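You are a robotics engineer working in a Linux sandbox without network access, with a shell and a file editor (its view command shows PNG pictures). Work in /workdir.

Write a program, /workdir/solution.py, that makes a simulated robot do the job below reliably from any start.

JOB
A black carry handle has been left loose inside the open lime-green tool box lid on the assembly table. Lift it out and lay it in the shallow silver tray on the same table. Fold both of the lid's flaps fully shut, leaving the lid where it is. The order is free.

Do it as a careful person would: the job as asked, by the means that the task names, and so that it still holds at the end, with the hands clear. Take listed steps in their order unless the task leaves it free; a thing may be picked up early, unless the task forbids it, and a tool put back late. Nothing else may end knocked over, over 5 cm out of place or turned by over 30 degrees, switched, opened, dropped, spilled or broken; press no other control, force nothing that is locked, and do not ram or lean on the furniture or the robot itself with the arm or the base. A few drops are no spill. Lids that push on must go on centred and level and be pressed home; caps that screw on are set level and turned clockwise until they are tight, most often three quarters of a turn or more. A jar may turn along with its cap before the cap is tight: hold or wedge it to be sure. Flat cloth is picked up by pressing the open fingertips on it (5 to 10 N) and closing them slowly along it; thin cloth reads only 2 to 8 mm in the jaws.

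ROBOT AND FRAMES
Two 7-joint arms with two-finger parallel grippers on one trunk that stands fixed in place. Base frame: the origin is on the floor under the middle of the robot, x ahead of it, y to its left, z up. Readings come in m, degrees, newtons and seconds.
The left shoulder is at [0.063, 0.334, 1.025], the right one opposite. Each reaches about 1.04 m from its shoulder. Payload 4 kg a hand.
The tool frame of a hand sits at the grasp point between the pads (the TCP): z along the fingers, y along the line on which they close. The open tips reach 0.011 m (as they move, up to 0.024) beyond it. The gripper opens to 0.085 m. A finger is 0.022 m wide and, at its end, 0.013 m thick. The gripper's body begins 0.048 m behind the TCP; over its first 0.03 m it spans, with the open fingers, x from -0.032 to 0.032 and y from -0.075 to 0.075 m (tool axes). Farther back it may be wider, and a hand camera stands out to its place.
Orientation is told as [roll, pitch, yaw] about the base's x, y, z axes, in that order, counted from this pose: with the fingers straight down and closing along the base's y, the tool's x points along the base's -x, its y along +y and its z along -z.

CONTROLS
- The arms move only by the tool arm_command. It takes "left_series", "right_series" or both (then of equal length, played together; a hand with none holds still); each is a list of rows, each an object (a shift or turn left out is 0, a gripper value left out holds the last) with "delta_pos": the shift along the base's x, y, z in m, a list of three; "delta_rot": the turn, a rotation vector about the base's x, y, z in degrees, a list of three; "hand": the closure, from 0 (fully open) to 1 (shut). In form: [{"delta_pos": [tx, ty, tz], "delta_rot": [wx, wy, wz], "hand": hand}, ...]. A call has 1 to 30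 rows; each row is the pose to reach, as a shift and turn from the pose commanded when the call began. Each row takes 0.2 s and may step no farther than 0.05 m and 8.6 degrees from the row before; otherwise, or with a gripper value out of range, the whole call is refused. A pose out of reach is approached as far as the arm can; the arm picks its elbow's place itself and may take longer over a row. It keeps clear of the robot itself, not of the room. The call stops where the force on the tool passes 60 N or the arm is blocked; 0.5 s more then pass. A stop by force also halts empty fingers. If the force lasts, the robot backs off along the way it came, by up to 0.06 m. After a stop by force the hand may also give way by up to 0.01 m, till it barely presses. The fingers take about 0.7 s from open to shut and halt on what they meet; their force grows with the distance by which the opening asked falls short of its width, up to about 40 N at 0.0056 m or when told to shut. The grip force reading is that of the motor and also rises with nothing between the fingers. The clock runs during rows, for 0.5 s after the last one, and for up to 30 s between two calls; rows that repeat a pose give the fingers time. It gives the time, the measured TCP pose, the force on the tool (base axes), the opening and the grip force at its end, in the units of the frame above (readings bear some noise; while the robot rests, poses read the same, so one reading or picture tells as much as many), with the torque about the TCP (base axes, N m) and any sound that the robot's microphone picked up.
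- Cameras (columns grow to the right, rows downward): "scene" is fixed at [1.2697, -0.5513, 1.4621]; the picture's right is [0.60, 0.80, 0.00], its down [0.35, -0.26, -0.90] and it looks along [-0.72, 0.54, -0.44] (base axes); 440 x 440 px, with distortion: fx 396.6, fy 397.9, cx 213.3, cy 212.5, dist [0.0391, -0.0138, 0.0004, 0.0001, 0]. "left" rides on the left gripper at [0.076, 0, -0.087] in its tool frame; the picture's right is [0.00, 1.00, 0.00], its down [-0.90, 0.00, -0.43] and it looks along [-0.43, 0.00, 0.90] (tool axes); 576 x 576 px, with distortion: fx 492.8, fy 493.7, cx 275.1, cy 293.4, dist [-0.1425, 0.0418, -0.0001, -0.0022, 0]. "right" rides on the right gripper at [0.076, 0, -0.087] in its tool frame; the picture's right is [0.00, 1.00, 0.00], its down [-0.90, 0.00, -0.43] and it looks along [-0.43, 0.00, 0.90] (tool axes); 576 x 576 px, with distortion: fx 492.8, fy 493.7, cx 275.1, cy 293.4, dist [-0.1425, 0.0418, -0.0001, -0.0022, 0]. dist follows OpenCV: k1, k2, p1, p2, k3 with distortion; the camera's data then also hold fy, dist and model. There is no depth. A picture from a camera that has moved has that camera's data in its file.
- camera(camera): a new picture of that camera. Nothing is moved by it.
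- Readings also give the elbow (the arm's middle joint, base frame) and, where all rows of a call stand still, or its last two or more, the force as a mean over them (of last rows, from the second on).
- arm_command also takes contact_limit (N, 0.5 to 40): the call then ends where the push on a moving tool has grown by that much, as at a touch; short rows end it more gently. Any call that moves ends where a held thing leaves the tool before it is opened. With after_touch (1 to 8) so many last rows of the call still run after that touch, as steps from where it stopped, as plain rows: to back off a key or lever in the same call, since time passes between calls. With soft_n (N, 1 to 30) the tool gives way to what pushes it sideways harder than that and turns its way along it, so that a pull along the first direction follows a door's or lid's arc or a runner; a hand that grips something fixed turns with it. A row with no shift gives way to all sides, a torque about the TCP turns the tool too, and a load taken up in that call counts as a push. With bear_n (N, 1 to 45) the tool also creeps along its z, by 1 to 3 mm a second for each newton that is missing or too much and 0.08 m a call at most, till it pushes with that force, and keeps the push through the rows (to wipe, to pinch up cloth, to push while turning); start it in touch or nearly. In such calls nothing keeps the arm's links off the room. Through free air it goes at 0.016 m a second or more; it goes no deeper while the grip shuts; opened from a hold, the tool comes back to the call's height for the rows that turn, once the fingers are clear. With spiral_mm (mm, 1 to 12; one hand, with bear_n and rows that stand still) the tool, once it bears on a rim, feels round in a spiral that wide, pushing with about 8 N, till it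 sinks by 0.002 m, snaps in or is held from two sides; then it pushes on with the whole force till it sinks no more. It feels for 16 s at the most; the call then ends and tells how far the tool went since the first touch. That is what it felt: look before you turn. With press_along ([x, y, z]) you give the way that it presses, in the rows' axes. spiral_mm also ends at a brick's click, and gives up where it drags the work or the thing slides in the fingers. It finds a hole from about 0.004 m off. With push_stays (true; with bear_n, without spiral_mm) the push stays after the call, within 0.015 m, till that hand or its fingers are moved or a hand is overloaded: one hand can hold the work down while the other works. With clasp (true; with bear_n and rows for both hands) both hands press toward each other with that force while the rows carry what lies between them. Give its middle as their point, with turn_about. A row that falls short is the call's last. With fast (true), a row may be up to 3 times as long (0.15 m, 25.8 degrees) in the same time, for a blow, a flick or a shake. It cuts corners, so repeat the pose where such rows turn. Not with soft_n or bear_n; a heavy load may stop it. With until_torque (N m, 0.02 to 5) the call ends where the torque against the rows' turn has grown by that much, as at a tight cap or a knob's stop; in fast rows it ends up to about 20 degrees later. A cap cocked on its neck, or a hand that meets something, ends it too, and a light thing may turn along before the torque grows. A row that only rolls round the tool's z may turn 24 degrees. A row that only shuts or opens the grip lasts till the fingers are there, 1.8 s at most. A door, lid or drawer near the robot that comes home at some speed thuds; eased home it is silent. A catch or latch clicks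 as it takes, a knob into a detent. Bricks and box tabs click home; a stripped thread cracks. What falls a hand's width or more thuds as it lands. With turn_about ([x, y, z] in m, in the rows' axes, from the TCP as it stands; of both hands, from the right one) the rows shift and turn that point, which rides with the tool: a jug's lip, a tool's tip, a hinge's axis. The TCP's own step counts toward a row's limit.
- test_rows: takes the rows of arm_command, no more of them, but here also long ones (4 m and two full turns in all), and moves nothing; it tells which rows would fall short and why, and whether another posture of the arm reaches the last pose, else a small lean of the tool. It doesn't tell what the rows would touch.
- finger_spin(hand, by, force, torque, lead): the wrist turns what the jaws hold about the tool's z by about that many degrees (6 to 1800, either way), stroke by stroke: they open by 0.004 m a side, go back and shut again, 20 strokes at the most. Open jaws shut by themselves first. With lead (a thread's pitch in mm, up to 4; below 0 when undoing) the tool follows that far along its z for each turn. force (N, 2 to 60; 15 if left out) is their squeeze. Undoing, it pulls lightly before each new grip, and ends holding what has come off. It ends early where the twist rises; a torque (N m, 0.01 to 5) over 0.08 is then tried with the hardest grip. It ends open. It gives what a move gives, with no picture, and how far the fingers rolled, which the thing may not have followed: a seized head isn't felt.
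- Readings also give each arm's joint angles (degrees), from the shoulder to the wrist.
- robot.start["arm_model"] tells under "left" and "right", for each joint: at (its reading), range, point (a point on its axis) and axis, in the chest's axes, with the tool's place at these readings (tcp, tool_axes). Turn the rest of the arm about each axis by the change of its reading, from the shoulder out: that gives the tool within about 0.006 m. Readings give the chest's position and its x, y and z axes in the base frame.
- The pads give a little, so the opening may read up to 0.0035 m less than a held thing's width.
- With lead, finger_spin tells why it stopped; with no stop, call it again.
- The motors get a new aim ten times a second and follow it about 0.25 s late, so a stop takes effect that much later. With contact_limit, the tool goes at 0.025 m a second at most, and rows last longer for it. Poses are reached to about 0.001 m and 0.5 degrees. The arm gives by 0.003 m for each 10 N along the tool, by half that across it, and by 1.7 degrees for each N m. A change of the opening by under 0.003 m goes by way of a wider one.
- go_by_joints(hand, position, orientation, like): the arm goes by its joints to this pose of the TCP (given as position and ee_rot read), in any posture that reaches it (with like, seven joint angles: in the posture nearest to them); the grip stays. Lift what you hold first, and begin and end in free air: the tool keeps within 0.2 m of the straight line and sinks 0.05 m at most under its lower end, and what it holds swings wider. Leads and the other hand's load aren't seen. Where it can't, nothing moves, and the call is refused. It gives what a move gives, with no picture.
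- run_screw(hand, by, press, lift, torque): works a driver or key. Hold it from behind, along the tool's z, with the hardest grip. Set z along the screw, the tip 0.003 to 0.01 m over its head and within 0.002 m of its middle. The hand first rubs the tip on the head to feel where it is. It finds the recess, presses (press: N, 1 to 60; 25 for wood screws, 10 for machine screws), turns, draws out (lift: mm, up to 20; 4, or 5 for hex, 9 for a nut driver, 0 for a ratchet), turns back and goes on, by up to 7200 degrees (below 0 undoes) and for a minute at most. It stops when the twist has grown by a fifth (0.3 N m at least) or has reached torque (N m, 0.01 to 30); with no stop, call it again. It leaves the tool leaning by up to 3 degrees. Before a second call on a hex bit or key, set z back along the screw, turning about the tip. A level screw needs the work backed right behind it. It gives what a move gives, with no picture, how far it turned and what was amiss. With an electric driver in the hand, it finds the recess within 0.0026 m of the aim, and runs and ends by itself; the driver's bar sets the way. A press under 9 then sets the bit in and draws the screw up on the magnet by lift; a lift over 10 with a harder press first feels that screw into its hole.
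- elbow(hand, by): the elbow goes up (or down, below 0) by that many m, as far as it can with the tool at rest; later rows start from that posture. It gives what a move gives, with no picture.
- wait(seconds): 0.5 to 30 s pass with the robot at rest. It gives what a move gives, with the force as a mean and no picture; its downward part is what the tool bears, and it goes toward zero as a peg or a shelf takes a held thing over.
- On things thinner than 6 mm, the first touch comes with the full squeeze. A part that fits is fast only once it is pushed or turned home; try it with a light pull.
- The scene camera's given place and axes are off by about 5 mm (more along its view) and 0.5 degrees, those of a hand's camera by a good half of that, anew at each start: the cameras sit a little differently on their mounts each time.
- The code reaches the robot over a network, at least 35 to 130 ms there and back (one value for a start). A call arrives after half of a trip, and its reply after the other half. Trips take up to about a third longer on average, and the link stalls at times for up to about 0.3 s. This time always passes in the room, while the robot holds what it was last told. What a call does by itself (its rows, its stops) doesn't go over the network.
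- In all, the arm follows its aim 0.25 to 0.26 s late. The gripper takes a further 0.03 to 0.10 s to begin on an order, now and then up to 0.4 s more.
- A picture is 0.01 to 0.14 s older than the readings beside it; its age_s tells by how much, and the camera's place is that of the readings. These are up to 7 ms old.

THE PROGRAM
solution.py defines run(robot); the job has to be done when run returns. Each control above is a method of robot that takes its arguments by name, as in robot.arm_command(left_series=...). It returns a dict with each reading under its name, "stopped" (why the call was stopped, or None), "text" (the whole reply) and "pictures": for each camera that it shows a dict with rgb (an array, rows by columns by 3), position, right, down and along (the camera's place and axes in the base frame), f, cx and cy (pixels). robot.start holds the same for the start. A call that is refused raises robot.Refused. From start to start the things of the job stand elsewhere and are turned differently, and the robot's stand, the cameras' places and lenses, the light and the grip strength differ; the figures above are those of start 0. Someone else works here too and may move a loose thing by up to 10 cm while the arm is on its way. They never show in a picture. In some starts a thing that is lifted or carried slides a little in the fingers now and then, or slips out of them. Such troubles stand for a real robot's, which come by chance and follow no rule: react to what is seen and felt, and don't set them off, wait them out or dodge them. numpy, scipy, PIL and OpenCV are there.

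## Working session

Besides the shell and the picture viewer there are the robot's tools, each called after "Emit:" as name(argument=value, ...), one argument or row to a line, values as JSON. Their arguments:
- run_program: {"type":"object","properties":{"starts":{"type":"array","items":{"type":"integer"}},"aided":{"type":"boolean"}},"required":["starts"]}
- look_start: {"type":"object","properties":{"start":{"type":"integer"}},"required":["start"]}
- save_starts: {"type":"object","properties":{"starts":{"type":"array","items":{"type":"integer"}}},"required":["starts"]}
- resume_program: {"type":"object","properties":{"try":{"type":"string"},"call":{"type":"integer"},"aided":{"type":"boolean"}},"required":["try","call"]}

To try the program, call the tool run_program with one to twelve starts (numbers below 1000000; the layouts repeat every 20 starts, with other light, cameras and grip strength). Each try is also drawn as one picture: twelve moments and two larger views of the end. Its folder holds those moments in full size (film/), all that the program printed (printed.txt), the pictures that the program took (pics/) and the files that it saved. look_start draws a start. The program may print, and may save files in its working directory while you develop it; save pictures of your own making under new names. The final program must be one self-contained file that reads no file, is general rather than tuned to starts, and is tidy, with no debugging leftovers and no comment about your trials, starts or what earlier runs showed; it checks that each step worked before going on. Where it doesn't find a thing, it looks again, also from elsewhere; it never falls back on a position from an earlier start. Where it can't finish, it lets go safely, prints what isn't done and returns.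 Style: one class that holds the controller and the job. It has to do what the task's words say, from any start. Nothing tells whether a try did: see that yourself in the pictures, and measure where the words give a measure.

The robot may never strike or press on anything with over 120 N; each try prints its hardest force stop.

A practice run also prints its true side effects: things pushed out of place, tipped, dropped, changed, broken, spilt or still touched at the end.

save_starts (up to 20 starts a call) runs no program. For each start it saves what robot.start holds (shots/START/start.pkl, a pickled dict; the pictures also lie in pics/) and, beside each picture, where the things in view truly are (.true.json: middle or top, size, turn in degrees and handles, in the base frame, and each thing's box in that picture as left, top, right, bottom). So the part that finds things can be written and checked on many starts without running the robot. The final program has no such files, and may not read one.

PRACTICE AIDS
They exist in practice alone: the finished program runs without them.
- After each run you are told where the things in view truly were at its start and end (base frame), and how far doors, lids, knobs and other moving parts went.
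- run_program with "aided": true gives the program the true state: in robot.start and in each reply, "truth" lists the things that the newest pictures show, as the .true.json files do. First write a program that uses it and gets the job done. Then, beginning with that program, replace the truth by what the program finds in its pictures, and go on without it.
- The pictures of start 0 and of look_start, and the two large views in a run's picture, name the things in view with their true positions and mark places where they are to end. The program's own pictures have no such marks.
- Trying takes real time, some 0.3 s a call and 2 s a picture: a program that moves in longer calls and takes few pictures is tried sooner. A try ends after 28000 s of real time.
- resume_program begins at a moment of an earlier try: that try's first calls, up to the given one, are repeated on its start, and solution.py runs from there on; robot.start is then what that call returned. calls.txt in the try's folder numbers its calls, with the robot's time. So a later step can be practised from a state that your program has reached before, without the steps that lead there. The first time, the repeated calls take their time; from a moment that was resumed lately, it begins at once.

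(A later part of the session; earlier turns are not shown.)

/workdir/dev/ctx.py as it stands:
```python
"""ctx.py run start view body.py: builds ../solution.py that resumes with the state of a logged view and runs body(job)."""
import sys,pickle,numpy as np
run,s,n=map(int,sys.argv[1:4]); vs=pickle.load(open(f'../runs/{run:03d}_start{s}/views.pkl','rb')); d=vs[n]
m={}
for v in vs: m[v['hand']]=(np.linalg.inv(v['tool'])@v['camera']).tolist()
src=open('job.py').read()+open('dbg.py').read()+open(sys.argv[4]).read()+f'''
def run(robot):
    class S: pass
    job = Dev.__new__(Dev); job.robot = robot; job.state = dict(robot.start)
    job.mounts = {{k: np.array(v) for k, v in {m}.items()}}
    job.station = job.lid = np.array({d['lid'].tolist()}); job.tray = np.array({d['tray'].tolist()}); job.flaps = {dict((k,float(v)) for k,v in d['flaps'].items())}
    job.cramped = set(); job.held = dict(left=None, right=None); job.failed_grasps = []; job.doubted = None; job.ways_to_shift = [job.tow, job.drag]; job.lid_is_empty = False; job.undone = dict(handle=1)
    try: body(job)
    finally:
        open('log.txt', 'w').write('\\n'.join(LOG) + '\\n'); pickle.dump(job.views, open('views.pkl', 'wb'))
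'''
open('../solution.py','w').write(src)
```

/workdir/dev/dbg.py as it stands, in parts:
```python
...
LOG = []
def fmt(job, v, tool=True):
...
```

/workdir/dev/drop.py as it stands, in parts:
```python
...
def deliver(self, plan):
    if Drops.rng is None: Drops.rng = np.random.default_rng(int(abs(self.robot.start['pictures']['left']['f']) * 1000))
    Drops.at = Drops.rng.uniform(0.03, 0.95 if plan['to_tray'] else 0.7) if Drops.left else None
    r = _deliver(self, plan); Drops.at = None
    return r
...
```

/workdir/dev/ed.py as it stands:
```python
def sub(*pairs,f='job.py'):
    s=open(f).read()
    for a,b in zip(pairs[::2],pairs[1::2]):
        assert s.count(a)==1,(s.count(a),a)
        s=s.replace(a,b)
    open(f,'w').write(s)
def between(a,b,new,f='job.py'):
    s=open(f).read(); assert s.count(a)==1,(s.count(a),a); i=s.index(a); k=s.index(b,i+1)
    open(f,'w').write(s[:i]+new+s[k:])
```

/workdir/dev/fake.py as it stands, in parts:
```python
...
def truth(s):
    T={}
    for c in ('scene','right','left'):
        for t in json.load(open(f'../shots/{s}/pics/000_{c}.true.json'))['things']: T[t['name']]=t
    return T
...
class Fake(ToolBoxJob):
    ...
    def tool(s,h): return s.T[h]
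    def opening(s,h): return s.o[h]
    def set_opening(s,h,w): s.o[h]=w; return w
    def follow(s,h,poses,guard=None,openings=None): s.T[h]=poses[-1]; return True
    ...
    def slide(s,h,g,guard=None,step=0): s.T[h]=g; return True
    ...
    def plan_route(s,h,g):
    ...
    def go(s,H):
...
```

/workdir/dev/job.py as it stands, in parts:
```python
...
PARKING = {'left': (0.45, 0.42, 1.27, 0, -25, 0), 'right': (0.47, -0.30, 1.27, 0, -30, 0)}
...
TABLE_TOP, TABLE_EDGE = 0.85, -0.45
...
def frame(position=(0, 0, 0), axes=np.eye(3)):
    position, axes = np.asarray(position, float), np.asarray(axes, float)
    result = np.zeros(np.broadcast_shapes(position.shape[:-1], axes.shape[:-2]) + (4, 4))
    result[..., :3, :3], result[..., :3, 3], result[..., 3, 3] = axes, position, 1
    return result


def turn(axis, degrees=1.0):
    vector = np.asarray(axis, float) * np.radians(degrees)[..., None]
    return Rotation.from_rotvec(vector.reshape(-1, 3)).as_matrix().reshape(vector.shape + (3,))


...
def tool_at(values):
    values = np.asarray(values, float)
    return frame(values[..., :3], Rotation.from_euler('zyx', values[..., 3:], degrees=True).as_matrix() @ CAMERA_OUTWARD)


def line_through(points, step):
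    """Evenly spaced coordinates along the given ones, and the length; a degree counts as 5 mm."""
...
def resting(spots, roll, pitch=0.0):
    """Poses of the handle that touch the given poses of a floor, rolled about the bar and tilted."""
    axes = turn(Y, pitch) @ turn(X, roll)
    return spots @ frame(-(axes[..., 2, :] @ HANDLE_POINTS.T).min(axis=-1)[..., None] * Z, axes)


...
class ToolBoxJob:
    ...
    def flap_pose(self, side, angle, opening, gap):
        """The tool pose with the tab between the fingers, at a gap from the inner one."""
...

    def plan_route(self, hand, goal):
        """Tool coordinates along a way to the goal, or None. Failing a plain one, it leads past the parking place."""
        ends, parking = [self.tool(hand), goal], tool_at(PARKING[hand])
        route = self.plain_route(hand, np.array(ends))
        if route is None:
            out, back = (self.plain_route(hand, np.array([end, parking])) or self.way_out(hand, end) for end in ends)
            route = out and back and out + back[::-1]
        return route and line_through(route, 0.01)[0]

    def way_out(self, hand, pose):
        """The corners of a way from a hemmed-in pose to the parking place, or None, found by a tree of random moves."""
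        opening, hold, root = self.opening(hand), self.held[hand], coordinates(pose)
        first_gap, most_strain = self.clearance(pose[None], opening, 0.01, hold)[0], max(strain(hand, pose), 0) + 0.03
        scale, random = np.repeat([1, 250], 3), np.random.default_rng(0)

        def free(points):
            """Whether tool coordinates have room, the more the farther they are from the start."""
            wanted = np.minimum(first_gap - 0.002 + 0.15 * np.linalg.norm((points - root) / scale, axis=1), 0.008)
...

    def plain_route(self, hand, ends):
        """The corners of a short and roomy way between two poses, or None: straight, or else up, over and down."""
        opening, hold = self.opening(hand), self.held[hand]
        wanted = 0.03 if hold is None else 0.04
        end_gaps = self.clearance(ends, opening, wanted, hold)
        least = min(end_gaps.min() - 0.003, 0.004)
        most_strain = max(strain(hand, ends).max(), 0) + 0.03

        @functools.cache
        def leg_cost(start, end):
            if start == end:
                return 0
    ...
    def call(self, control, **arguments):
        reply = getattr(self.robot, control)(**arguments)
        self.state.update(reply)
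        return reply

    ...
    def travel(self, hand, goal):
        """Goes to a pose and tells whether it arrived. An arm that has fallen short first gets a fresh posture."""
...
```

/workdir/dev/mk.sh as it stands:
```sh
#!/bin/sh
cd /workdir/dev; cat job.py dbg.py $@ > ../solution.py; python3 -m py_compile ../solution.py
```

```bash
cd /workdir; for s in 124 125 126 127 128 129; do echo == $s; ./lg 053 $s | grep "DROP\|find_handle\|RESULT\|drag\|tow\|way_out" | sed 's/q=.*TRUE/TRUE/' | cut -c1-130; done
```

```text
== 124
#21 v7 find_handle -> P[-0.0622,0.0753,0.9704,0.2,0,-0.1] TRUE [-0.0621,0.0748,0.97] yaw -90.0 tilt 0
DROP right at P[-0.1623,0.311,0.9167,0.1,0.2,0.1]
#41 v12 find_handle -> P[-0.1656,0.3329,0.8634,-90.3,-0.1,17.5] TRUE [-0.1662,0.3338,0.864] yaw 107.0 tilt 94
DROP left at P[-0.2325,0.776,1.1147,-102.6,-20.4,21.3]
#61 v17 find_handle -> P[-0.2828,0.7745,0.8635,90.1,-0.1,24.1] TRUE [-0.2834,0.7757,0.864] yaw -66.0 tilt 94
#81 v22 find_handle -> P[-0.156,0.6357,0.8673,90.2,0,21.7] TRUE [-0.1564,0.6368,0.868] yaw -68.0 tilt 94
RESULT OK drops left 2
== 125
#21 v7 find_handle -> P[-0.0614,0.0749,0.97,0,0.0,-0.1] TRUE [-0.0626,0.0745,0.97] yaw -90.0 tilt 0
DROP right at P[-0.1603,0.3097,0.9157,0.0,-0.2,-0.3]
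#41 v12 find_handle -> P[-0.1716,0.2786,0.8711,-180.0,0,144.2] TRUE [-0.1717,0.2784,0.871] yaw 54.0 tilt 180
#53 v16 find_handle -> P[-0.2235,0.2706,0.871,180.0,-0.1,142.9] TRUE [-0.2227,0.2704,0.871] yaw 53.0 tilt 180
DROP left at P[-0.25,0.78,1.0036,179.9,0,-158.7]
#75 v21 find_handle -> P[-0.2523,0.7813,0.8713,-179.7,-0.1,19.1] TRUE [-0.252,0.7814,0.871] yaw 109.0 tilt 180
#94 v26 find_handle -> P[-0.0808,0.7343,0.8751,-179.9,0,21.1] TRUE [-0.081,0.7335,0.875] yaw 111.0 tilt 180
RESULT OK drops left 2
== 126
#21 v7 find_handle -> P[-0.0626,0.0753,0.9699,-0.1,0,0.0] TRUE [-0.0628,0.0759,0.97] yaw -90.0 tilt 0
DROP right at P[-0.1603,0.3001,0.9448,0.2,-0.8,-0.1]
#40 v12 find_handle -> P[-0.1556,0.3915,0.8711,180.0,0.0,139.0] TRUE [-0.1559,0.3919,0.871] yaw 49.0 tilt 180
way_out 4
DROP left at P[-0.3646,0.707,1.1868,-172.0,24.1,170.5]
#67 v20 find_handle -> P[-0.1018,0.8425,0.8795,93.8,2.6,135.3] TRUE [-0.101,0.8419,0.879] yaw 79.0 tilt 91 [21s]
#87 v25 find_handle -> P[-0.1223,0.7807,0.8674,90.1,0.0,79.9] TRUE [-0.122,0.7809,0.868] yaw -10.0 tilt 94
RESULT OK drops left 2
== 127
#21 v7 find_handle -> P[-0.0624,0.0749,0.9702,0.1,0.0,-0.0] TRUE [-0.0616,0.0746,0.97] yaw -90.0 tilt 0
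DROP right at P[-0.1584,0.3118,0.8931,0,0.6,-0.7]
#45 v12 find_handle -> P[-0.1552,0.3262,0.8711,-0.1,0,4.0] TRUE [-0.1557,0.3266,0.871] yaw -86.0 tilt 0
DROP left at P[-0.2234,0.7,1.0334,3.2,3.9,-116.2]
#66 v17 find_handle -> P[-0.3016,0.6609,0.8636,89.8,0.0,139.2] TRUE [-0.3027,0.6616,0.864] yaw 49.0 tilt 94
#89 v22 find_handle -> P[-0.0872,0.8149,0.8675,-90.1,0,63.7] TRUE [-0.0877,0.8146,0.868] yaw 154.0 tilt 94
RESULT OK drops left 2
== 128
#21 v7 find_handle -> P[-0.0626,0.0753,0.9702,0.1,0.0,-0.1] TRUE [-0.0635,0.0749,0.97] yaw -90.0 tilt 0
#33 v12 find_handle -> P[-0.0544,0.1038,0.9701,0.1,0.0,0.2] TRUE [-0.0555,0.1039,0.97] yaw -90.0 tilt 0
#33 v12 tow -> False 
#43 v13 drag -> True 
#52 v17 find_handle -> P[-0.0837,0.0782,0.9699,0.0,0.0,0.1] TRUE [-0.0845,0.078,0.97] yaw -90.0 tilt 0
DROP right at P[-0.1618,0.312,0.9089,0.2,0,-0.2]
#90 v24 find_handle -> P[-0.1573,0.3166,0.871,0.1,0.0,175.1] TRUE [-0.1573,0.317,0.871] yaw -95.0 tilt 0 [19s]
DROP left at P[-0.0716,0.7598,1.0939,7.7,13.4,-149.5]
#109 v29 find_handle -> P[-0.0926,0.7573,0.8714,0.0,0.1,46.9] TRUE [-0.0919,0.758,0.873] yaw -42.0 tilt 1
#129 v34 find_handle -> P[-0.1927,0.6776,0.875,0,0.0,30.5] TRUE [-0.193,0.678,0.875] yaw -60.0 tilt 0
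RESULT OK drops left 2
== 129
#21 v7 find_handle -> P[-0.0625,0.0754,0.9702,0.1,0,-0.1] TRUE [-0.0633,0.0755,0.97] yaw -90.0 tilt 0
#33 v12 find_handle -> P[-0.0503,0.1033,0.9704,0.1,0.0,-0.1] TRUE [-0.0512,0.1035,0.97] yaw -90.0 tilt 0
#33 v12 tow -> False 
#42 v13 drag -> True 
#51 v17 find_handle -> P[-0.0696,0.0864,0.9703,0.1,0.1,-0.5] TRUE [-0.0702,0.0865,0.97] yaw -90.0 tilt 0
DROP right at P[-0.16,0.3105,0.8932,-4.5,-0.8,0.0]
#72 v22 find_handle -> P[-0.1532,0.3181,0.8623,-99.4,-0.4,-2.2] TRUE [-0.1528,0.3177,0.864] yaw 88.0 tilt 94
DROP left at P[-0.0694,0.7437,1.0701,-86.5,1.0,-98.9]
#92 v27 find_handle -> P[-0.1195,0.7521,0.871,180.0,0,107.3] TRUE [-0.1189,0.7536,0.871] yaw 17.0 tilt 180
#115 v32 find_handle -> P[-0.2331,0.8344,0.8782,178.9,0.7,79.7] TRUE [-0.2327,0.8379,0.875] yaw 170.0 tilt 180
RESULT OK drops left 2
```

```bash
cd /workdir/dev; cat > e53.py <<'EOF'
from ed import *
between('''    def plan_route(self, hand, goal):''','''    def way_out(''','''    def plan_route(self, hand, goal):
        """Tool coordinates along a way to the goal, or None. Failing a plain one, it first heads for the parking place."""
        start, parking = self.tool(hand), tool_at(PARKING[hand])
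        route = self.plain_route(hand, start, goal)
        if route is None:
            out, back = (self.plain_route(hand, end, parking) or self.way_out(hand, end) for end in (start, goal))
            if not (out and back):
                return None
            turnings = ((out[:index], self.plain_route(hand, tool_at(out[index]), goal)) for index in range(1, len(out) - 1))
            route = next((before + onward for before, onward in turnings if onward), out + back[::-1])
        return line_through(route, 0.01)[0]

''')
sub('''    def plain_route(self, hand, ends):''','''    def plain_route(self, hand, *ends):''',
'''        opening, hold = self.opening(hand), self.held[hand]
        wanted = 0.03''','''        opening, hold, ends = self.opening(hand), self.held[hand], np.array(ends)
        wanted = 0.03''')
EOF
python3 e53.py; cat > t53.py <<'EOF'
from fake import *
for n,(x,y,yaw) in ((6,(-0.1556,0.3915,139.)),(8,(-0.1582,0.3605,38.5)),(5,(-0.2235,0.2706,142.9))):
    j=Fake(n); H=resting(j.lid@frame((x,y,TABLE_TOP),turn(Z,yaw)),180.)
    j.go(H); print(n,' '.join(j.log))
EOF
python3 t53.py; cat > b11.py <<'EOF'
def body(j):
    side=1; hand='right'; start=j.flaps[side]
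    def ang():
        j.call('camera',camera='right'); return j.truth['left flap of lid number one']['now']
    entry, back = j.flap_pose(side, start, 0.04, 0.018), frame(-0.04 * Z)
    j.set_opening(hand, 0.04); j.travel(hand, entry @ back); j.slide(hand, entry, guard=5)
    angles = np.r_[start, np.arange(start, 15, -3), np.linspace(15, 5.5, 14)]
    openings = np.interp(angles, [35, 55, 90], [0.05, 0.022, 0.02])
    gaps = np.interp(angles, [60, 90], [0, 0.008])
    j.follow(hand, [j.flap_pose(side, *step) for step in zip(angles, openings, gaps)], 8, openings)
    LOG.append(f'{ang()} {fmt(j,j.tool(hand))}')
    T=j.tool(hand)
    for k in range(1,12):
        j.slide(hand, frame((-side * 0.011 * j.lid[:3, 1] - 0.001 * Z)*k/11) @ T, guard=8, step=0.0004)
        LOG.append(f'{k} {ang()} {fmt(j,j.tool(hand))}')
EOF
python3 ctx.py 52 117 33 b11.py
```

```text
6 [left c=11 g=10.6 [-0.096, 0.336, 0.895] [-40, -8, 9]] 63/0/1s ease[0.0, -0.004, 0.012, 0.0, 0.0, 0.0] place[-0.125, 0.698, 0.899, -101.342, -11.772, -2.343] 117/4/8s 
    ROUTE (-0.16 0.39 0.88) (-0.12 0.30 1.05) (-0.13 0.32 1.12) (-0.25 0.76 1.15) (-0.25 0.76 0.91) gap 0.009
 16/0/0s 
    ROUTE (-0.25 0.76 0.91) (-0.23 0.76 0.92) (-0.11 0.78 0.92) gap 1.000

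8 [left c=9 g=9.1 [-0.22, 0.309, 0.896] [-51, 2, 9]] 64/2/0s ease[0.0, 0.0, 0.012, 0.0, 0.0, 0.0] place[-0.121, 0.72, 0.9, 120.335, -0.575, -8.92] 160/8/10s 
    ROUTE (-0.16 0.36 0.88) (-0.08 0.31 1.08) (-0.09 0.32 1.18) (-0.28 0.74 1.12) (-0.30 0.74 0.91) gap 0.022
 14/0/0s 
    ROUTE (-0.30 0.74 0.91) (-0.19 0.68 0.92) gap 1.000

5 [left c=12 g=11.6 [-0.225, 0.274, 0.881] [-37, -6, -5]] 63/5/1s ease[0.011, -0.004, 0.012, 12.054, -0.867, 1.434] place[-0.085, 0.729, 0.885, 21.289, -7.46, 2.896] 86/12/3s 
    ROUTE (-0.21 0.27 0.88) (-0.24 0.29 1.07) (-0.25 0.78 1.05) (-0.25 0.78 0.91) gap 0.009
 22/0/0s 
    ROUTE (-0.25 0.78 0.91) (-0.24 0.78 0.93) (-0.08 0.73 0.92) gap 1.000
```

Emit:
resume_program(
  try="052_start117",
  call=119,
  aided=true,
)

```text
start 117: the program ran to its end; ended at 370 s after 28 calls; force stops 0; side effects: none; picture: runs/054_start117/film.png
truly, at the start (base frame, m): carry handle middle [0.64, -0.205, 0.97], turned -90.0 degrees; weighing tray top [0.74, 0.417, 0.854], turned 0.0 degrees; left flap of lid number one middle [0.703, -0.155, 1.03], turned to 91.0 degrees (shut 0.0, open 98.0); right flap of lid number one middle [0.703, -0.403, 1.03], turned to 88.0 degrees (shut 0.0, open 98.0); left closing rod middle [0.548, -0.118, 0.981], turned to -0.0 degrees (shut 0.0, open 80.0); right closing rod middle [0.548, -0.443, 0.981], turned to -0.0 degrees (shut 0.0, open 80.0); right press ram middle [0.678, 0.214, 0.948], slid to 0.0 (shut 0.0, open 0.05); tool box lid number one middle [0.702, -0.279, 0.967], turned -90.0 degrees
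truly, at the end (base frame, m): carry handle middle [0.544, 0.125, 0.864], turned 63.0 degrees; weighing tray top [0.74, 0.417, 0.854], turned 0.0 degrees; left flap of lid number one middle [0.703, -0.2, 0.986], turned to -0.0 degrees (shut 0.0, open 98.0); right flap of lid number one middle [0.703, -0.402, 1.03], turned to 88.0 degrees (shut 0.0, open 98.0); tool box lid number one middle [0.702, -0.278, 0.967], turned -90.0 degrees; left closing rod middle [0.548, -0.118, 0.981], turned to -0.0 degrees (shut 0.0, open 80.0); right closing rod middle [0.548, -0.443, 0.981], turned to -0.0 degrees (shut 0.0, open 80.0); right press ram middle [0.678, 0.214, 0.948], slid to 0.0 (shut 0.0, open 0.05)
truly, parts that move: left flap of lid number one turns from 0 (shut) to 98 (open) degrees: 91 at the start, 0 to 91.1 on the way, -0 at the end; right flap of lid number one turns from 0 (shut) to 98 (open) degrees: 88 at the start, 87.9 to 88 on the way, 88 at the end; left closing rod turns from 0 (shut) to 80 (open) degrees: -0 at the start, -0 to -0 on the way, -0 at the end; right closing rod turns from 0 (shut) to 80 (open) degrees: -0 at the start, -0 to -0 on the way, -0 at the end; right press ram slides from 0 (shut) to 50 (open) mm: 0 at the start, 0 to 0 on the way, 0 at the end; left press ram slides from 0 (shut) to 50 (open) mm: 0 at the start, 0 to 0 on the way, 0 at the end
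```

```bash
cd /workdir; cat runs/054_start117/log.txt | cut -c1-150
```

```text
4.6 T[-0.004, 0.04, 1.015, 0, -12, 33]
1 4.6 T[-0.004, 0.04, 1.016, 0, -12, 33]
2 2.5 T[-0.004, 0.037, 1.015, 0, -12, 33]
3 2.5 T[-0.004, 0.037, 1.015, 0, -12, 33]
4 1.6 T[-0.004, 0.036, 1.015, 0, -12, 33]
5 0.4 T[-0.003, 0.035, 1.015, 0, -12, 33]
6 -0.0 T[-0.005, 0.034, 1.015, 0, -12, 33]
7 -0.0 T[-0.005, 0.033, 1.015, 0, -12, 33]
8 -0.0 T[-0.003, 0.032, 1.015, 0, -12, 33]
9 -0.0 T[-0.004, 0.032, 1.014, 0, -12, 33]
10 -0.0 T[-0.004, 0.03, 1.015, 0, -12, 33]
11 -0.0 T[-0.003, 0.029, 1.014, 0, -12, 33]
```

```bash
cd /workdir/dev; sed -i "s/Drops.rng.uniform(0.03, 0.95 if plan\['to_tray'\] else 0.7)/(Drops.rng.uniform(0.1, 0.65) if plan['to_tray'] else Drops.rng.uniform(0.08, 0.45))/" drop.py; ./mk.sh drop.py
```

```text
(no output)
```

Emit:
run_program(
  starts=[130,131,132,133,134,135,136,137],
  aided=true,
)

```text
start 130: the program ran to its end; ended at 278 s after 87 calls; force stops 0; side effects: handle was dropped, not set down; picture: runs/055_start130/film.png
truly, at the start (base frame, m): carry handle middle [0.652, -0.255, 0.97], turned -90.0 degrees; weighing tray top [0.745, 0.493, 0.854], turned -40.0 degrees; left flap of lid number one middle [0.715, -0.205, 1.03], turned to 91.0 degrees (shut 0.0, open 98.0); right flap of lid number one middle [0.715, -0.453, 1.03], turned to 88.0 degrees (shut 0.0, open 98.0); left closing rod middle [0.548, -0.168, 0.981], turned to -0.0 degrees (shut 0.0, open 80.0); right press ram middle [0.678, 0.164, 0.948], slid to 0.0 (shut 0.0, open 0.05); right closing rod middle [0.548, -0.493, 0.981], turned to -0.0 degrees (shut 0.0, open 80.0); tool box lid number one middle [0.714, -0.329, 0.967], turned -90.0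 degrees
truly, at the end (base frame, m): carry handle middle [0.749, 0.493, 0.868], turned 51.0 degrees; weighing tray top [0.745, 0.493, 0.854], turned -40.0 degrees; left flap of lid number one middle [0.715, -0.205, 1.03], turned to 91.3 degrees (shut 0.0, open 98.0); right flap of lid number one middle [0.715, -0.453, 1.03], turned to 87.7 degrees (shut 0.0, open 98.0); weighing tray middle [0.745, 0.493, 0.858], turned -40.0 degrees; left press ram middle [0.695, 0.63, 0.95], slid to 0.0 (shut 0.0, open 0.05); right press ram middle [0.678, 0.164, 0.948], slid to 0.0 (shut 0.0, open 0.05); left closing rod middle [0.548, -0.168, 0.981], turned to -0.0 degrees (shut 0.0, open 80.0); right closing rod middle [0.548, -0.493, 0.981], turned to -0.0 degrees (shut 0.0, open 80.0); tool box lid number one middle [0.714, -0.33, 0.967], turned -90.0 degrees
truly, parts that move: left flap of lid number one turns from 0 (shut) to 98 (open) degrees: 91 at the start, 91 to 91.3 on the way, 91.3 at the end; right flap of lid number one turns from 0 (shut) to 98 (open) degrees: 88 at the start, 87.7 to 88 on the way, 87.7 at the end; left closing rod turns from 0 (shut) to 80 (open) degrees: -0 at the start, -0 to -0 on the way, -0 at the end; right press ram slides from 0 (shut) to 50 (open) mm: 0 at the start, 0 to 0 on the way, 0 at the end; right closing rod turns from 0 (shut) to 80 (open) degrees: -0 at the start, -0 to -0 on the way, -0 at the end; left press ram slides from 0 (shut) to 50 (open) mm: 0 at the start, 0 to 0 on the way, 0 at the end

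start 131: the program ran to its end; ended at 291 s after 120 calls; force stops 0; side effects: none; picture: runs/055_start131/film.png
truly, at the start (base frame, m): carry handle middle [0.69, -0.155, 0.97], turned -90.0 degrees; weighing tray top [0.735, 0.584, 0.854], turned 175.0 degrees; left flap of lid number one middle [0.753, -0.105, 1.03], turned to 91.0 degrees (shut 0.0, open 98.0); right flap of lid number one middle [0.753, -0.353, 1.03], turned to 88.0 degrees (shut 0.0, open 98.0); left closing rod middle [0.598, -0.068, 0.981], turned to -0.0 degrees (shut 0.0, open 80.0); right closing rod middle [0.598, -0.393, 0.981], turned to -0.0 degrees (shut 0.0, open 80.0)
truly, at the end (base frame, m): carry handle middle [0.737, 0.585, 0.868], turned 85.0 degrees; weighing tray top [0.735, 0.584, 0.854], turned 175.0 degrees; left flap of lid number one middle [0.753, -0.105, 1.03], turned to 91.1 degrees (shut 0.0, open 98.0); right flap of lid number one middle [0.753, -0.353, 1.03], turned to 88.0 degrees (shut 0.0, open 98.0); weighing tray middle [0.735, 0.584, 0.858], turned 175.0 degrees; left press ram middle [0.745, 0.73, 0.95], slid to 0.0 (shut 0.0, open 0.05); right press ram middle [0.728, 0.264, 0.948], slid to 0.0 (shut 0.0, open 0.05); right closing rod middle [0.598, -0.393, 0.981], turned to -0.0 degrees (shut 0.0, open 80.0); left closing rod middle [0.598, -0.068, 0.981], turned to -0.0 degrees (shut 0.0, open 80.0); tool box lid number one middle [0.752, -0.229, 0.967], turned -90.0 degrees
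truly, parts that move: left flap of lid number one turns from 0 (shut) to 98 (open) degrees: 91 at the start, 91 to 91.1 on the way, 91.1 at the end; right flap of lid number one turns from 0 (shut) to 98 (open) degrees: 88 at the start, 88 to 88 on the way, 88 at the end; left closing rod turns from 0 (shut) to 80 (open) degrees: -0 at the start, -0 to -0 on the way, -0 at the end; right closing rod turns from 0 (shut) to 80 (open) degrees: -0 at the start, -0 to -0 on the way, -0 at the end; left press ram slides from 0 (shut) to 50 (open) mm: 0 at the start, 0 to 0 on the way, 0 at the end; right press ram slides from 0 (shut) to 50 (open) mm: 0 at the start, 0 to 0 on the way, 0 at the end

start 132: the program ran to its end; ended at 220 s after 84 calls; force stops 0; side effects: handle was dropped, not set down; picture: runs/055_start132/film.png
truly, at the start (base frame, m): carry handle middle [0.64, -0.255, 0.97], turned -90.0 degrees; weighing tray top [0.385, 0.428, 0.854], turned -18.0 degrees; left flap of lid number one middle [0.703, -0.205, 1.03], turned to 91.0 degrees (shut 0.0, open 98.0); right flap of lid number one middle [0.703, -0.453, 1.03], turned to 88.0 degrees (shut 0.0, open 98.0); right closing rod middle [0.548, -0.493, 0.981], turned to -0.0 degrees (shut 0.0, open 80.0); left closing rod middle [0.548, -0.168, 0.981], turned to -0.0 degrees (shut 0.0, open 80.0); right press ram middle [0.678, 0.164, 0.948], slid to 0.0 (shut 0.0, open 0.05); tool box lid number one middle [0.702, -0.329, 0.967], turned -90.0 degrees
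truly, at the end (base frame, m): carry handle middle [0.384, 0.425, 0.868], turned 74.0 degrees; weighing tray top [0.379, 0.42, 0.854], turned -15.0 degrees; left flap of lid number one middle [0.703, -0.205, 1.03], turned to 91.0 degrees (shut 0.0, open 98.0); right flap of lid number one middle [0.703, -0.453, 1.03], turned to 88.0 degrees (shut 0.0, open 98.0); weighing tray middle [0.379, 0.42, 0.858], turned -15.0 degrees; left closing rod middle [0.548, -0.168, 0.981], turned to -0.0 degrees (shut 0.0, open 80.0); right closing rod middle [0.548, -0.493, 0.981], turned to -0.0 degrees (shut 0.0, open 80.0); right press ram middle [0.678, 0.164, 0.948], slid to 0.0 (shut 0.0, open 0.05); tool box lid number one middle [0.702, -0.329, 0.967], turned -90.0 degrees; left press ram middle [0.695, 0.63, 0.95], slid to 0.0 (shut 0.0, open 0.05)
truly, parts that move: left flap of lid number one turns from 0 (shut) to 98 (open) degrees: 91 at the start, 91 to 91 on the way, 91 at the end; right flap of lid number one turns from 0 (shut) to 98 (open) degrees: 88 at the start, 88 to 88 on the way, 88 at the end; right closing rod turns from 0 (shut) to 80 (open) degrees: -0 at the start, -0 to -0 on the way, -0 at the end; left closing rod turns from 0 (shut) to 80 (open) degrees: -0 at the start, -0 to -0 on the way, -0 at the end; right press ram slides from 0 (shut) to 50 (open) mm: 0 at the start, 0 to 0 on the way, 0 at the end; left press ram slides from 0 (shut) to 50 (open) mm: 0 at the start, 0 to 0 on the way, 0 at the end

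start 133: the program ran to its end; ended at 205 s after 78 calls; force stops 0; side effects: handle was dropped, not set down; picture: runs/055_start133/film.png
truly, at the start (base frame, m): carry handle middle [0.69, -0.255, 0.97], turned -90.0 degrees; left flap of lid number one middle [0.753, -0.205, 1.03], turned to 91.0 degrees (shut 0.0, open 98.0); right flap of lid number one middle [0.753, -0.453, 1.03], turned to 88.0 degrees (shut 0.0, open 98.0); left closing rod middle [0.598, -0.168, 0.981], turned to -0.0 degrees (shut 0.0, open 80.0); right press ram middle [0.728, 0.164, 0.948], slid to 0.0 (shut 0.0, open 0.05); right closing rod middle [0.598, -0.493, 0.981], turned to -0.0 degrees (shut 0.0, open 80.0)
truly, at the end (base frame, m): carry handle middle [0.561, 0.508, 0.868], turned 51.0 degrees; weighing tray top [0.559, 0.51, 0.854], turned 141.0 degrees; left flap of lid number one middle [0.753, -0.205, 1.03], turned to 91.0 degrees (shut 0.0, open 98.0); right flap of lid number one middle [0.753, -0.453, 1.03], turned to 88.0 degrees (shut 0.0, open 98.0); weighing tray middle [0.559, 0.51, 0.858], turned 141.0 degrees; left press ram middle [0.745, 0.63, 0.95], slid to 0.0 (shut 0.0, open 0.05); left closing rod middle [0.598, -0.168, 0.981], turned to -0.0 degrees (shut 0.0, open 80.0); right closing rod middle [0.598, -0.493, 0.981], turned to -0.0 degrees (shut 0.0, open 80.0); right press ram middle [0.728, 0.164, 0.948], slid to 0.0 (shut 0.0, open 0.05); tool box lid number one middle [0.752, -0.329, 0.967], turned -90.0 degrees
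truly, parts that move: left flap of lid number one turns from 0 (shut) to 98 (open) degrees: 91 at the start, 91 to 91 on the way, 91 at the end; right flap of lid number one turns from 0 (shut) to 98 (open) degrees: 88 at the start, 88 to 88 on the way, 88 at the end; left closing rod turns from 0 (shut) to 80 (open) degrees: -0 at the start, -0 to -0 on the way, -0 at the end; right press ram slides from 0 (shut) to 50 (open) mm: 0 at the start, 0 to 0 on the way, 0 at the end; right closing rod turns from 0 (shut) to 80 (open) degrees: -0 at the start, -0 to -0 on the way, -0 at the end; left press ram slides from 0 (shut) to 50 (open) mm: 0 at the start, 0 to 0 on the way, 0 at the end

start 134: the program ran to its end; ended at 341 s after 116 calls; force stops 0; side effects: handle was dropped, not set down; picture: runs/055_start134/film.png
truly, at the start (base frame, m): carry handle middle [0.69, -0.205, 0.97], turned -90.0 degrees; left flap of lid number one middle [0.753, -0.155, 1.03], turned to 91.0 degrees (shut 0.0, open 98.0); right flap of lid number one middle [0.753, -0.403, 1.03], turned to 88.0 degrees (shut 0.0, open 98.0); left closing rod middle [0.598, -0.118, 0.981], turned to -0.0 degrees (shut 0.0, open 80.0); right closing rod middle [0.598, -0.443, 0.981], turned to -0.0 degrees (shut 0.0, open 80.0)
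truly, at the end (base frame, m): carry handle middle [0.619, 0.517, 0.875], turned 121.0 degrees; weighing tray top [0.615, 0.514, 0.854], turned -149.0 degrees; left flap of lid number one middle [0.753, -0.155, 1.03], turned to 91.0 degrees (shut 0.0, open 98.0); right flap of lid number one middle [0.753, -0.403, 1.03], turned to 88.0 degrees (shut 0.0, open 98.0); weighing tray middle [0.615, 0.514, 0.858], turned -149.0 degrees; right press ram middle [0.728, 0.214, 0.948], slid to 0.0 (shut 0.0, open 0.05); left press ram middle [0.745, 0.68, 0.95], slid to 0.0 (shut 0.0, open 0.05); right closing rod middle [0.598, -0.443, 0.981], turned to -0.0 degrees (shut 0.0, open 80.0); left closing rod middle [0.598, -0.118, 0.981], turned to -0.0 degrees (shut 0.0, open 80.0); tool box lid number one middle [0.752, -0.279, 0.967], turned -90.0 degrees
truly, parts that move: left flap of lid number one turns from 0 (shut) to 98 (open) degrees: 91 at the start, 91 to 91 on the way, 91 at the end; right flap of lid number one turns from 0 (shut) to 98 (open) degrees: 88 at the start, 88 to 88 on the way, 88 at the end; left closing rod turns from 0 (shut) to 80 (open) degrees: -0 at the start, -0 to -0 on the way, -0 at the end; right closing rod turns from 0 (shut) to 80 (open) degrees: -0 at the start, -0 to -0 on the way, -0 at the end; left press ram slides from 0 (shut) to 50 (open) mm: 0 at the start, 0 to 0 on the way, 0 at the end; right press ram slides from 0 (shut) to 50 (open) mm: 0 at the start, 0 to 0 on the way, 0 at the end

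start 135: the program ran to its end; ended at 411 s after 150 calls; force stops 0; side effects: handle was dropped, not set down; picture: runs/055_start135/film.png
truly, at the start (base frame, m): carry handle middle [0.627, -0.205, 0.97], turned -90.0 degrees; weighing tray top [0.649, 0.496, 0.854], turned -73.0 degrees; left flap of lid number one middle [0.692, -0.155, 1.03], turned to 91.1 degrees (shut 0.0, open 98.0); right flap of lid number one middle [0.692, -0.403, 1.03], turned to 88.0 degrees (shut 0.0, open 98.0); right closing rod middle [0.548, -0.443, 0.981], turned to -0.0 degrees (shut 0.0, open 80.0); left closing rod middle [0.548, -0.118, 0.981], turned to -0.0 degrees (shut 0.0, open 80.0); tool box lid number one middle [0.691, -0.279, 0.967], turned -90.0 degrees
truly, at the end (base frame, m): carry handle middle [0.649, 0.495, 0.868], turned -163.0 degrees; weighing tray top [0.649, 0.496, 0.854], turned -73.0 degrees; left flap of lid number one middle [0.692, -0.154, 1.03], turned to 92.2 degrees (shut 0.0, open 98.0); right flap of lid number one middle [0.692, -0.403, 1.03], turned to 87.9 degrees (shut 0.0, open 98.0); weighing tray middle [0.649, 0.496, 0.858], turned -73.0 degrees; left press ram middle [0.695, 0.68, 0.95], slid to 0.0 (shut 0.0, open 0.05); right press ram middle [0.678, 0.214, 0.948], slid to 0.0 (shut 0.0, open 0.05); right closing rod middle [0.548, -0.443, 0.981], turned to -0.0 degrees (shut 0.0, open 80.0); left closing rod middle [0.548, -0.118, 0.981], turned to -0.0 degrees (shut 0.0, open 80.0); tool box lid number one middle [0.691, -0.279, 0.967], turned -90.0 degrees
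truly, parts that move: left flap of lid number one turns from 0 (shut) to 98 (open) degrees: 91.1 at the start, 91.1 to 92.2 on the way, 92.2 at the end; right flap of lid number one turns from 0 (shut) to 98 (open) degrees: 88 at the start, 87.9 to 88 on the way, 87.9 at the end; right closing rod turns from 0 (shut) to 80 (open) degrees: -0 at the start, -0 to -0 on the way, -0 at the end; left closing rod turns from 0 (shut) to 80 (open) degrees: -0 at the start, -0 to -0 on the way, -0 at the end; right press ram slides from 0 (shut) to 50 (open) mm: 0 at the start, 0 to 0 on the way, 0 at the end; left press ram slides from 0 (shut) to 50 (open) mm: 0 at the start, 0 to 0 on the way, 0 at the end

start 136: the program ran to its end; ended at 524 s after 160 calls; force stops 0; side effects: none; picture: runs/055_start136/film.png
truly, at the start (base frame, m): carry handle middle [0.64, -0.255, 0.97], turned -90.0 degrees; weighing tray top [0.67, 0.557, 0.854], turned 172.0 degrees; left flap of lid number one middle [0.703, -0.205, 1.03], turned to 91.0 degrees (shut 0.0, open 98.0); right flap of lid number one middle [0.703, -0.453, 1.03], turned to 88.0 degrees (shut 0.0, open 98.0); left closing rod middle [0.548, -0.168, 0.981], turned to -0.0 degrees (shut 0.0, open 80.0); right closing rod middle [0.548, -0.493, 0.981], turned to -0.0 degrees (shut 0.0, open 80.0); right press ram middle [0.678, 0.164, 0.948], slid to 0.0 (shut 0.0, open 0.05); tool box lid number one middle [0.702, -0.329, 0.967], turned -90.0 degrees
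truly, at the end (base frame, m): carry handle middle [0.672, 0.555, 0.868], turned -103.0 degrees; weighing tray top [0.67, 0.557, 0.854], turned 172.0 degrees; left flap of lid number one middle [0.703, -0.205, 1.03], turned to 91.1 degrees (shut 0.0, open 98.0); right flap of lid number one middle [0.703, -0.453, 1.03], turned to 88.0 degrees (shut 0.0, open 98.0); weighing tray middle [0.67, 0.557, 0.858], turned 172.0 degrees; left press ram middle [0.695, 0.63, 0.95], slid to 0.0 (shut 0.0, open 0.05); right press ram middle [0.678, 0.164, 0.948], slid to 0.0 (shut 0.0, open 0.05); left closing rod middle [0.548, -0.168, 0.981], turned to -0.0 degrees (shut 0.0, open 80.0); right closing rod middle [0.548, -0.493, 0.981], turned to -0.0 degrees (shut 0.0, open 80.0); tool box lid number one middle [0.702, -0.329, 0.967], turned -90.0 degrees
truly, parts that move: left flap of lid number one turns from 0 (shut) to 98 (open) degrees: 91 at the start, 91 to 91.1 on the way, 91.1 at the end; right flap of lid number one turns from 0 (shut) to 98 (open) degrees: 88 at the start, 88 to 88.1 on the way, 88 at the end; left closing rod turns from 0 (shut) to 80 (open) degrees: -0 at the start, -0 to -0 on the way, -0 at the end; right closing rod turns from 0 (shut) to 80 (open) degrees: -0 at the start, -0 to -0 on the way, -0 at the end; right press ram slides from 0 (shut) to 50 (open) mm: 0 at the start, 0 to 0 on the way, 0 at the end; left press ram slides from 0 (shut) to 50 (open) mm: 0 at the start, 0 to 0 on the way, 0 at the end

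start 137: the program ran to its end; ended at 362 s after 123 calls; force stops 0; side effects: handle was dropped, not set down; picture: runs/055_start137/film.png
truly, at the start (base frame, m): carry handle middle [0.64, -0.205, 0.97], turned -90.0 degrees; weighing tray top [0.74, 0.417, 0.854], turned 0.0 degrees; left flap of lid number one middle [0.703, -0.155, 1.03], turned to 91.0 degrees (shut 0.0, open 98.0); right flap of lid number one middle [0.703, -0.403, 1.03], turned to 88.0 degrees (shut 0.0, open 98.0); left closing rod middle [0.548, -0.118, 0.981], turned to -0.0 degrees (shut 0.0, open 80.0); right closing rod middle [0.548, -0.443, 0.981], turned to -0.0 degrees (shut 0.0, open 80.0); right press ram middle [0.678, 0.214, 0.948], slid to 0.0 (shut 0.0, open 0.05)
truly, at the end (base frame, m): carry handle middle [0.742, 0.416, 0.875], turned 90.0 degrees; weighing tray top [0.74, 0.417, 0.854], turned 0.0 degrees; left flap of lid number one middle [0.703, -0.155, 1.03], turned to 91.0 degrees (shut 0.0, open 98.0); right flap of lid number one middle [0.703, -0.403, 1.03], turned to 88.0 degrees (shut 0.0, open 98.0); weighing tray middle [0.74, 0.417, 0.858], turned 0.0 degrees; left press ram middle [0.695, 0.68, 0.95], slid to 0.0 (shut 0.0, open 0.05); right press ram middle [0.678, 0.214, 0.948], slid to 0.0 (shut 0.0, open 0.05); right closing rod middle [0.548, -0.443, 0.981], turned to -0.0 degrees (shut 0.0, open 80.0); left closing rod middle [0.548, -0.118, 0.981], turned to -0.0 degrees (shut 0.0, open 80.0); tool box lid number one middle [0.702, -0.279, 0.967], turned -90.0 degrees
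truly, parts that move: left flap of lid number one turns from 0 (shut) to 98 (open) degrees: 91 at the start, 91 to 91 on the way, 91 at the end; right flap of lid number one turns from 0 (shut) to 98 (open) degrees: 88 at the start, 88 to 88 on the way, 88 at the end; left closing rod turns from 0 (shut) to 80 (open) degrees: -0 at the start, -0 to -0 on the way, -0 at the end; right closing rod turns from 0 (shut) to 80 (open) degrees: -0 at the start, -0 to -0 on the way, -0 at the end; right press ram slides from 0 (shut) to 50 (open) mm: 0 at the start, 0 to 0 on the way, 0 at the end; left press ram slides from 0 (shut) to 50 (open) mm: 0 at the start, 0 to 0 on the way, 0 at the end
```

```bash
cd /workdir; for s in 130 131 132 133 134 135 136 137; do echo == $s; ./lg 055 $s | grep "DROP\|find_handle\|RESULT\|drag\|way_out\|left th" | grep -v "v7 find_h" | sed 's/q=.*TRUE/TRUE/; s/find_handle -> P\[[^]]*\]//' | cut -c1-130; grep find_tray runs/055_start$s/log.txt | tail -1 | sed 's/.*TRUE/   tray/'; done
```

```text
== 130
DROP right at P[-0.154,0.236,1.1204,-1.2,17.1,172.5]
#40 v12  TRUE [-0.1214,0.252,0.871] yaw 89.0 tilt 180
#50 v16  TRUE [-0.1214,0.252,0.871] yaw 89.0 tilt 180
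DROP left at P[-0.1106,0.6421,1.1947,169.2,-12.2,93.0]
#67 v19  TRUE [-0.1291,0.826,0.864] yaw 10.0 tilt 94 [12s]
#87 v24  TRUE [0.0349,0.8229,0.868] yaw 51.0 tilt 94 [13s]
RESULT OK drops left 2
   tray [0.0309, 0.8229, 0.858] yaw -40.0 tilt 0 [4s]
== 131
   #31 t=71.0 right stop=the held thing left th [] T[-0.063,0.068,1.059,0,-6,20] F=[-0.4,0.0,1.0]
DROP right at P[-0.1536,0.2357,1.123,0.9,-17.8,-6.7]
#42 v13  TRUE [-0.0645,0.0906,0.97] yaw -100.0 tilt 0
DROP right at P[-0.2087,0.235,1.094,4.7,0.2,179.6]
#60 v18  TRUE [-0.1955,0.3012,0.864] yaw 109.0 tilt 94
DROP left at P[-0.1939,0.6488,1.1403,84.9,-13.9,1.2]
#81 v23  TRUE [-0.1959,0.6252,0.864] yaw 100.0 tilt 94
DROP left at P[-0.0829,0.7416,0.9053,89.9,0.0,0.2]
#100 v28  TRUE [-0.0935,0.7267,0.864] yaw 91.0 tilt 94
#120 v33  TRUE [-0.011,0.8143,0.868] yaw 85.0 tilt 94
RESULT OK drops left 0
   tray [-0.013, 0.8133, 0.858] yaw 175.0 tilt 0 [3s]
== 132
DROP right at P[-0.1615,0.2711,1.0278,0.1,0.4,-0.5]
#42 v12  TRUE [-0.1749,0.3206,0.864] yaw 85.0 tilt 94
DROP left at P[-0.1084,0.5808,1.1601,-91.3,22.9,169.8]
#62 v17  TRUE [-0.2232,0.6616,0.872] yaw 79.0 tilt 124
#84 v23  TRUE [-0.318,0.7548,0.868] yaw 74.0 tilt 94 [13s]
RESULT OK drops left 2
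   tray [-0.3231, 0.7498, 0.858] yaw -15.0 tilt 0 [4s]
== 133
DROP right at P[-0.1535,0.239,1.1133,1.1,-16.3,-7.0]
#40 v12  TRUE [-0.1193,0.2701,0.871] yaw 105.0 tilt 180
DROP left at P[-0.1218,0.5314,1.1718,-173.6,-13.0,-15.4]
#58 v17  TRUE [-0.3568,0.6454,0.864] yaw 167.0 tilt 94
#78 v22  TRUE [-0.1885,0.8382,0.868] yaw 51.0 tilt 94
RESULT OK drops left 2
   tray [-0.1905, 0.8402, 0.858] yaw 141.0 tilt 0 [2s]
== 134
DROP right at P[-0.1425,0.2033,1.1587,1.9,-20.6,-8.3]
#52 v16  TRUE [-0.1087,0.3532,0.864] yaw 0.0 tilt 94 [18s]
#75 v25  TRUE [-0.1087,0.3532,0.864] yaw 0.0 tilt 94 [17s]
way_out 4
DROP left at P[-0.1538,0.5619,1.1646,105.9,29.5,-164.9]
#96 v30  TRUE [-0.3172,0.6935,0.871] yaw 128.0 tilt 180
#116 v35  TRUE [-0.1321,0.7973,0.875] yaw 121.0 tilt 180 [11s]
RESULT OK drops left 2
   tray [-0.1361, 0.7943, 0.858] yaw -149.0 tilt 0 [2s]
== 135
   #31 t=68.4 right stop=the held thing left th ['heard: thud'] T[-0.117,0.157,1.161,0,0,20] F=[-1.3,1.1,1.5]
DROP right at P[-0.1617,0.2513,1.0843,0,-0.1,-0.5]
#66 v23  TRUE [-0.0731,0.0858,0.97] yaw -83.0 tilt 0 [40s]
   #76 t=189.5 right stop=the held thing left th [] T[-0.113,0.091,1.161,6,-22,24] F=[-0.7,1.2,0.8]
DROP right at P[-0.1833,0.2576,1.1081,-4.2,-11.3,-3.7]
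#87 v29  TRUE [-0.0651,0.0828,0.97] yaw -99.0 tilt 0
DROP right at P[-0.1033,0.2257,1.1526,-3.2,27.4,168.0]
#106 v34  TRUE [-0.0329,0.3258,0.871] yaw 95.0 tilt 180 [16s]
DROP left at P[-0.0731,0.3067,1.0633,177.3,-4.4,28.9]
#125 v39  TRUE [-0.0669,0.2718,0.864] yaw 121.0 tilt 94
#150 v44  TRUE [-0.0414,0.7748,0.868] yaw -163.0 tilt 94
RESULT OK drops left 0
   tray [-0.0414, 0.7758, 0.858] yaw -73.0 tilt 0 [2s]
== 136
   #31 t=67.9 right stop=the held thing left th [] T[-0.076,0.05,1.139,0,0,20] F=[-0.1,2.4,0.1]
#40 v13  TRUE [-0.062,0.0949,0.97] yaw 90.0 tilt 180
#58 v19  TRUE [-0.063,0.0969,0.97] yaw 91.0 tilt 180
DROP right at P[-0.1128,0.2739,1.1313,176.2,-21.8,-5.6]
#77 v24  TRUE [-0.1669,0.2521,0.871] yaw 73.0 tilt 180
   #88 t=246.5 left stop=the held thing left th [] T[-0.093,0.233,1.183,73,-21,-19] F=[-1.0,0.9,0.4]
DROP left at P[-0.1429,0.6081,1.212,148.1,-25.2,61.9]
#97 v29  TRUE [-0.2079,0.2611,0.864] yaw 55.0 tilt 94 [10s]
DROP right at P[-0.2026,0.2601,1.0074,-98.9,12.6,146.7]
#117 v34  TRUE [-0.1908,0.2781,0.864] yaw 39.0 tilt 94 [10s]
   #128 t=412.6 left stop=the held thing left th [] T[-0.223,0.281,1.094,-34,-18,0] F=[-0.8,0.1,3.1]
DROP left at P[-0.1749,0.5943,1.1384,-108.4,17.5,160.5]
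#137 v39  TRUE [-0.3168,0.2642,0.891] yaw 0.0 tilt 102
#160 v44  TRUE [-0.0281,0.8849,0.868] yaw -103.0 tilt 94
RESULT OK drops left 0
   tray [-0.0301, 0.8869, 0.858] yaw 172.0 tilt 0 [2s]
== 137
DROP right at P[-0.1597,0.2492,1.0849,0.3,0.1,0.1]
#42 v12  TRUE [-0.166,0.4153,0.864] yaw 90.0 tilt 94
way_out 3
DROP left at P[-0.1531,0.425,1.1554,84.9,-20.6,-18.8]
#62 v17  TRUE [-0.1321,0.3753,0.871] yaw -118.0 tilt 180
way_out 5
DROP left at P[-0.2016,0.4505,1.1159,-149.7,0.3,-96.1]
#85 v22  TRUE [-0.1649,0.4563,1.051] yaw 40.0 tilt 180 [10s]
DROP left at P[-0.1579,0.5921,1.167,174.0,9.4,150.8]
#104 v27  TRUE [-0.2917,0.6295,0.871] yaw 104.0 tilt 0
#123 v32  TRUE [0.0425,0.697,0.875] yaw 90.0 tilt 0 [13s]
RESULT OK drops left 0
   tray [0.0405, 0.698, 0.858] yaw 0.0 tilt 0 [4s]
```

```bash
cd /workdir; ls runs/055_start130; ls runs | tr '\n' ' '; grep -rl "was dropped" runs 2>/dev/null | head; cat dev/slips.py; for r in runs/04[5-9]* runs/05[01]*; do echo $r; tail -3 $r/calls.txt | cut -c1-200; done
```

```text
calls.txt
film
film.png
log.txt
pics
printed.txt
solution.py
views.pkl
003_start0 004_start0 005_start0 006_start0 007_start0 008_start0 009_start0 010_start1 010_start2 010_start3 010_start4 010_start5 010_start6 011_start1 012_start1 013_start0 014_start0 015_start1 016_start0 016_start2 016_start3 016_start4 016_start5 016_start6 017_start0 017_start2 017_start3 017_start4 018_start4 019_start0 020_start0 021_start0 021_start3 021_start5 021_start6 021_start7 021_start9 022_start10 022_start11 022_start12 022_start13 022_start14 022_start8 023_start13 024_start8 025_start12 025_start13 025_start15 025_start16 025_start17 025_start18 025_start19 026_start16 027_start12 028_start11 029_start11 030_start11 031_start11 032_start11 033_start1 033_start12 033_start13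 033_start16 033_start2 033_start3 034_start3 035_start100 035_start104 035_start105 035_start106 035_start107 035_start108 035_start109 035_start13 036_start0 037_start1 038_start1 039_start13 040_start105 041_start105 042_start110 042_start111 042_start112 042_start113 042_start114 042_start12 042_start13 042_start16 043_start111 043_start114 043_start13 043_start16 043_start3 043_start8 044_start115 044_start116 044_start117 044_start118 044_start119 044_start12 044_start16 044_start3 045_start0 046_start0 047_start3 048_start116 049_start118 050_start118 051_start118 052_start116 052_start117 052_start120 052_start121 052_start122 052_start123 052_start13 052_start8 053_start124 053_start125 053_start126 053_start127 053_start128 053_start129 054_start117 055_start130 055_start131 055_start132 055_start133 055_start134 055_start135 055_start136 055_start137 import glob,re,numpy as np
for f in sorted(glob.glob('runs/*/log.txt')):
    L=open(f).read().split('\n')
    for i,l in enumerate(L):
        if 'held thing left' in l:
            m=re.search(r'(left|right) stop.*T\[([^\]]*)\]',l)
            if not m: continue
            a=eval('['+m.group(2)+']'); nxt=next((k for k in L[i:] if 'find_handle' in k),'')
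            t=re.search(r'P\[([^\]]*)\]',nxt)
            b=eval('['+t.group(1)+']') if t else None
            print(f[5:-8],m.group(1),a,'->',b and [round(x,3) for x in b[:3]]+[round(x) for x in b[3:]], b and 'drop %.2f off %.2f'%(a[2]-0.02-b[2],np.hypot(a[0]-b[0],a[1]-b[1])))
runs/045_start0
14 31.6 s camera
15 33.9 s arm_command
16 34.0 s camera
runs/046_start0
14 33.2 s camera
15 35.4 s arm_command
16 35.5 s camera
runs/047_start3
65 137.5 s arm_command
66 141.3 s arm_command
67 143.2 s arm_command
runs/048_start116
86 229.7 s arm_command
87 230.7 s arm_command
88 232.1 s arm_command
runs/049_start118
91 224.0 s arm_command
92 224.8 s arm_command
93 226.0 s arm_command
runs/050_start118
78 186.0 s arm_command
79 186.9 s arm_command
80 188.1 s arm_command
runs/051_start118
60 150.4 s arm_command
61 151.2 s arm_command
62 152.4 s arm_command
```

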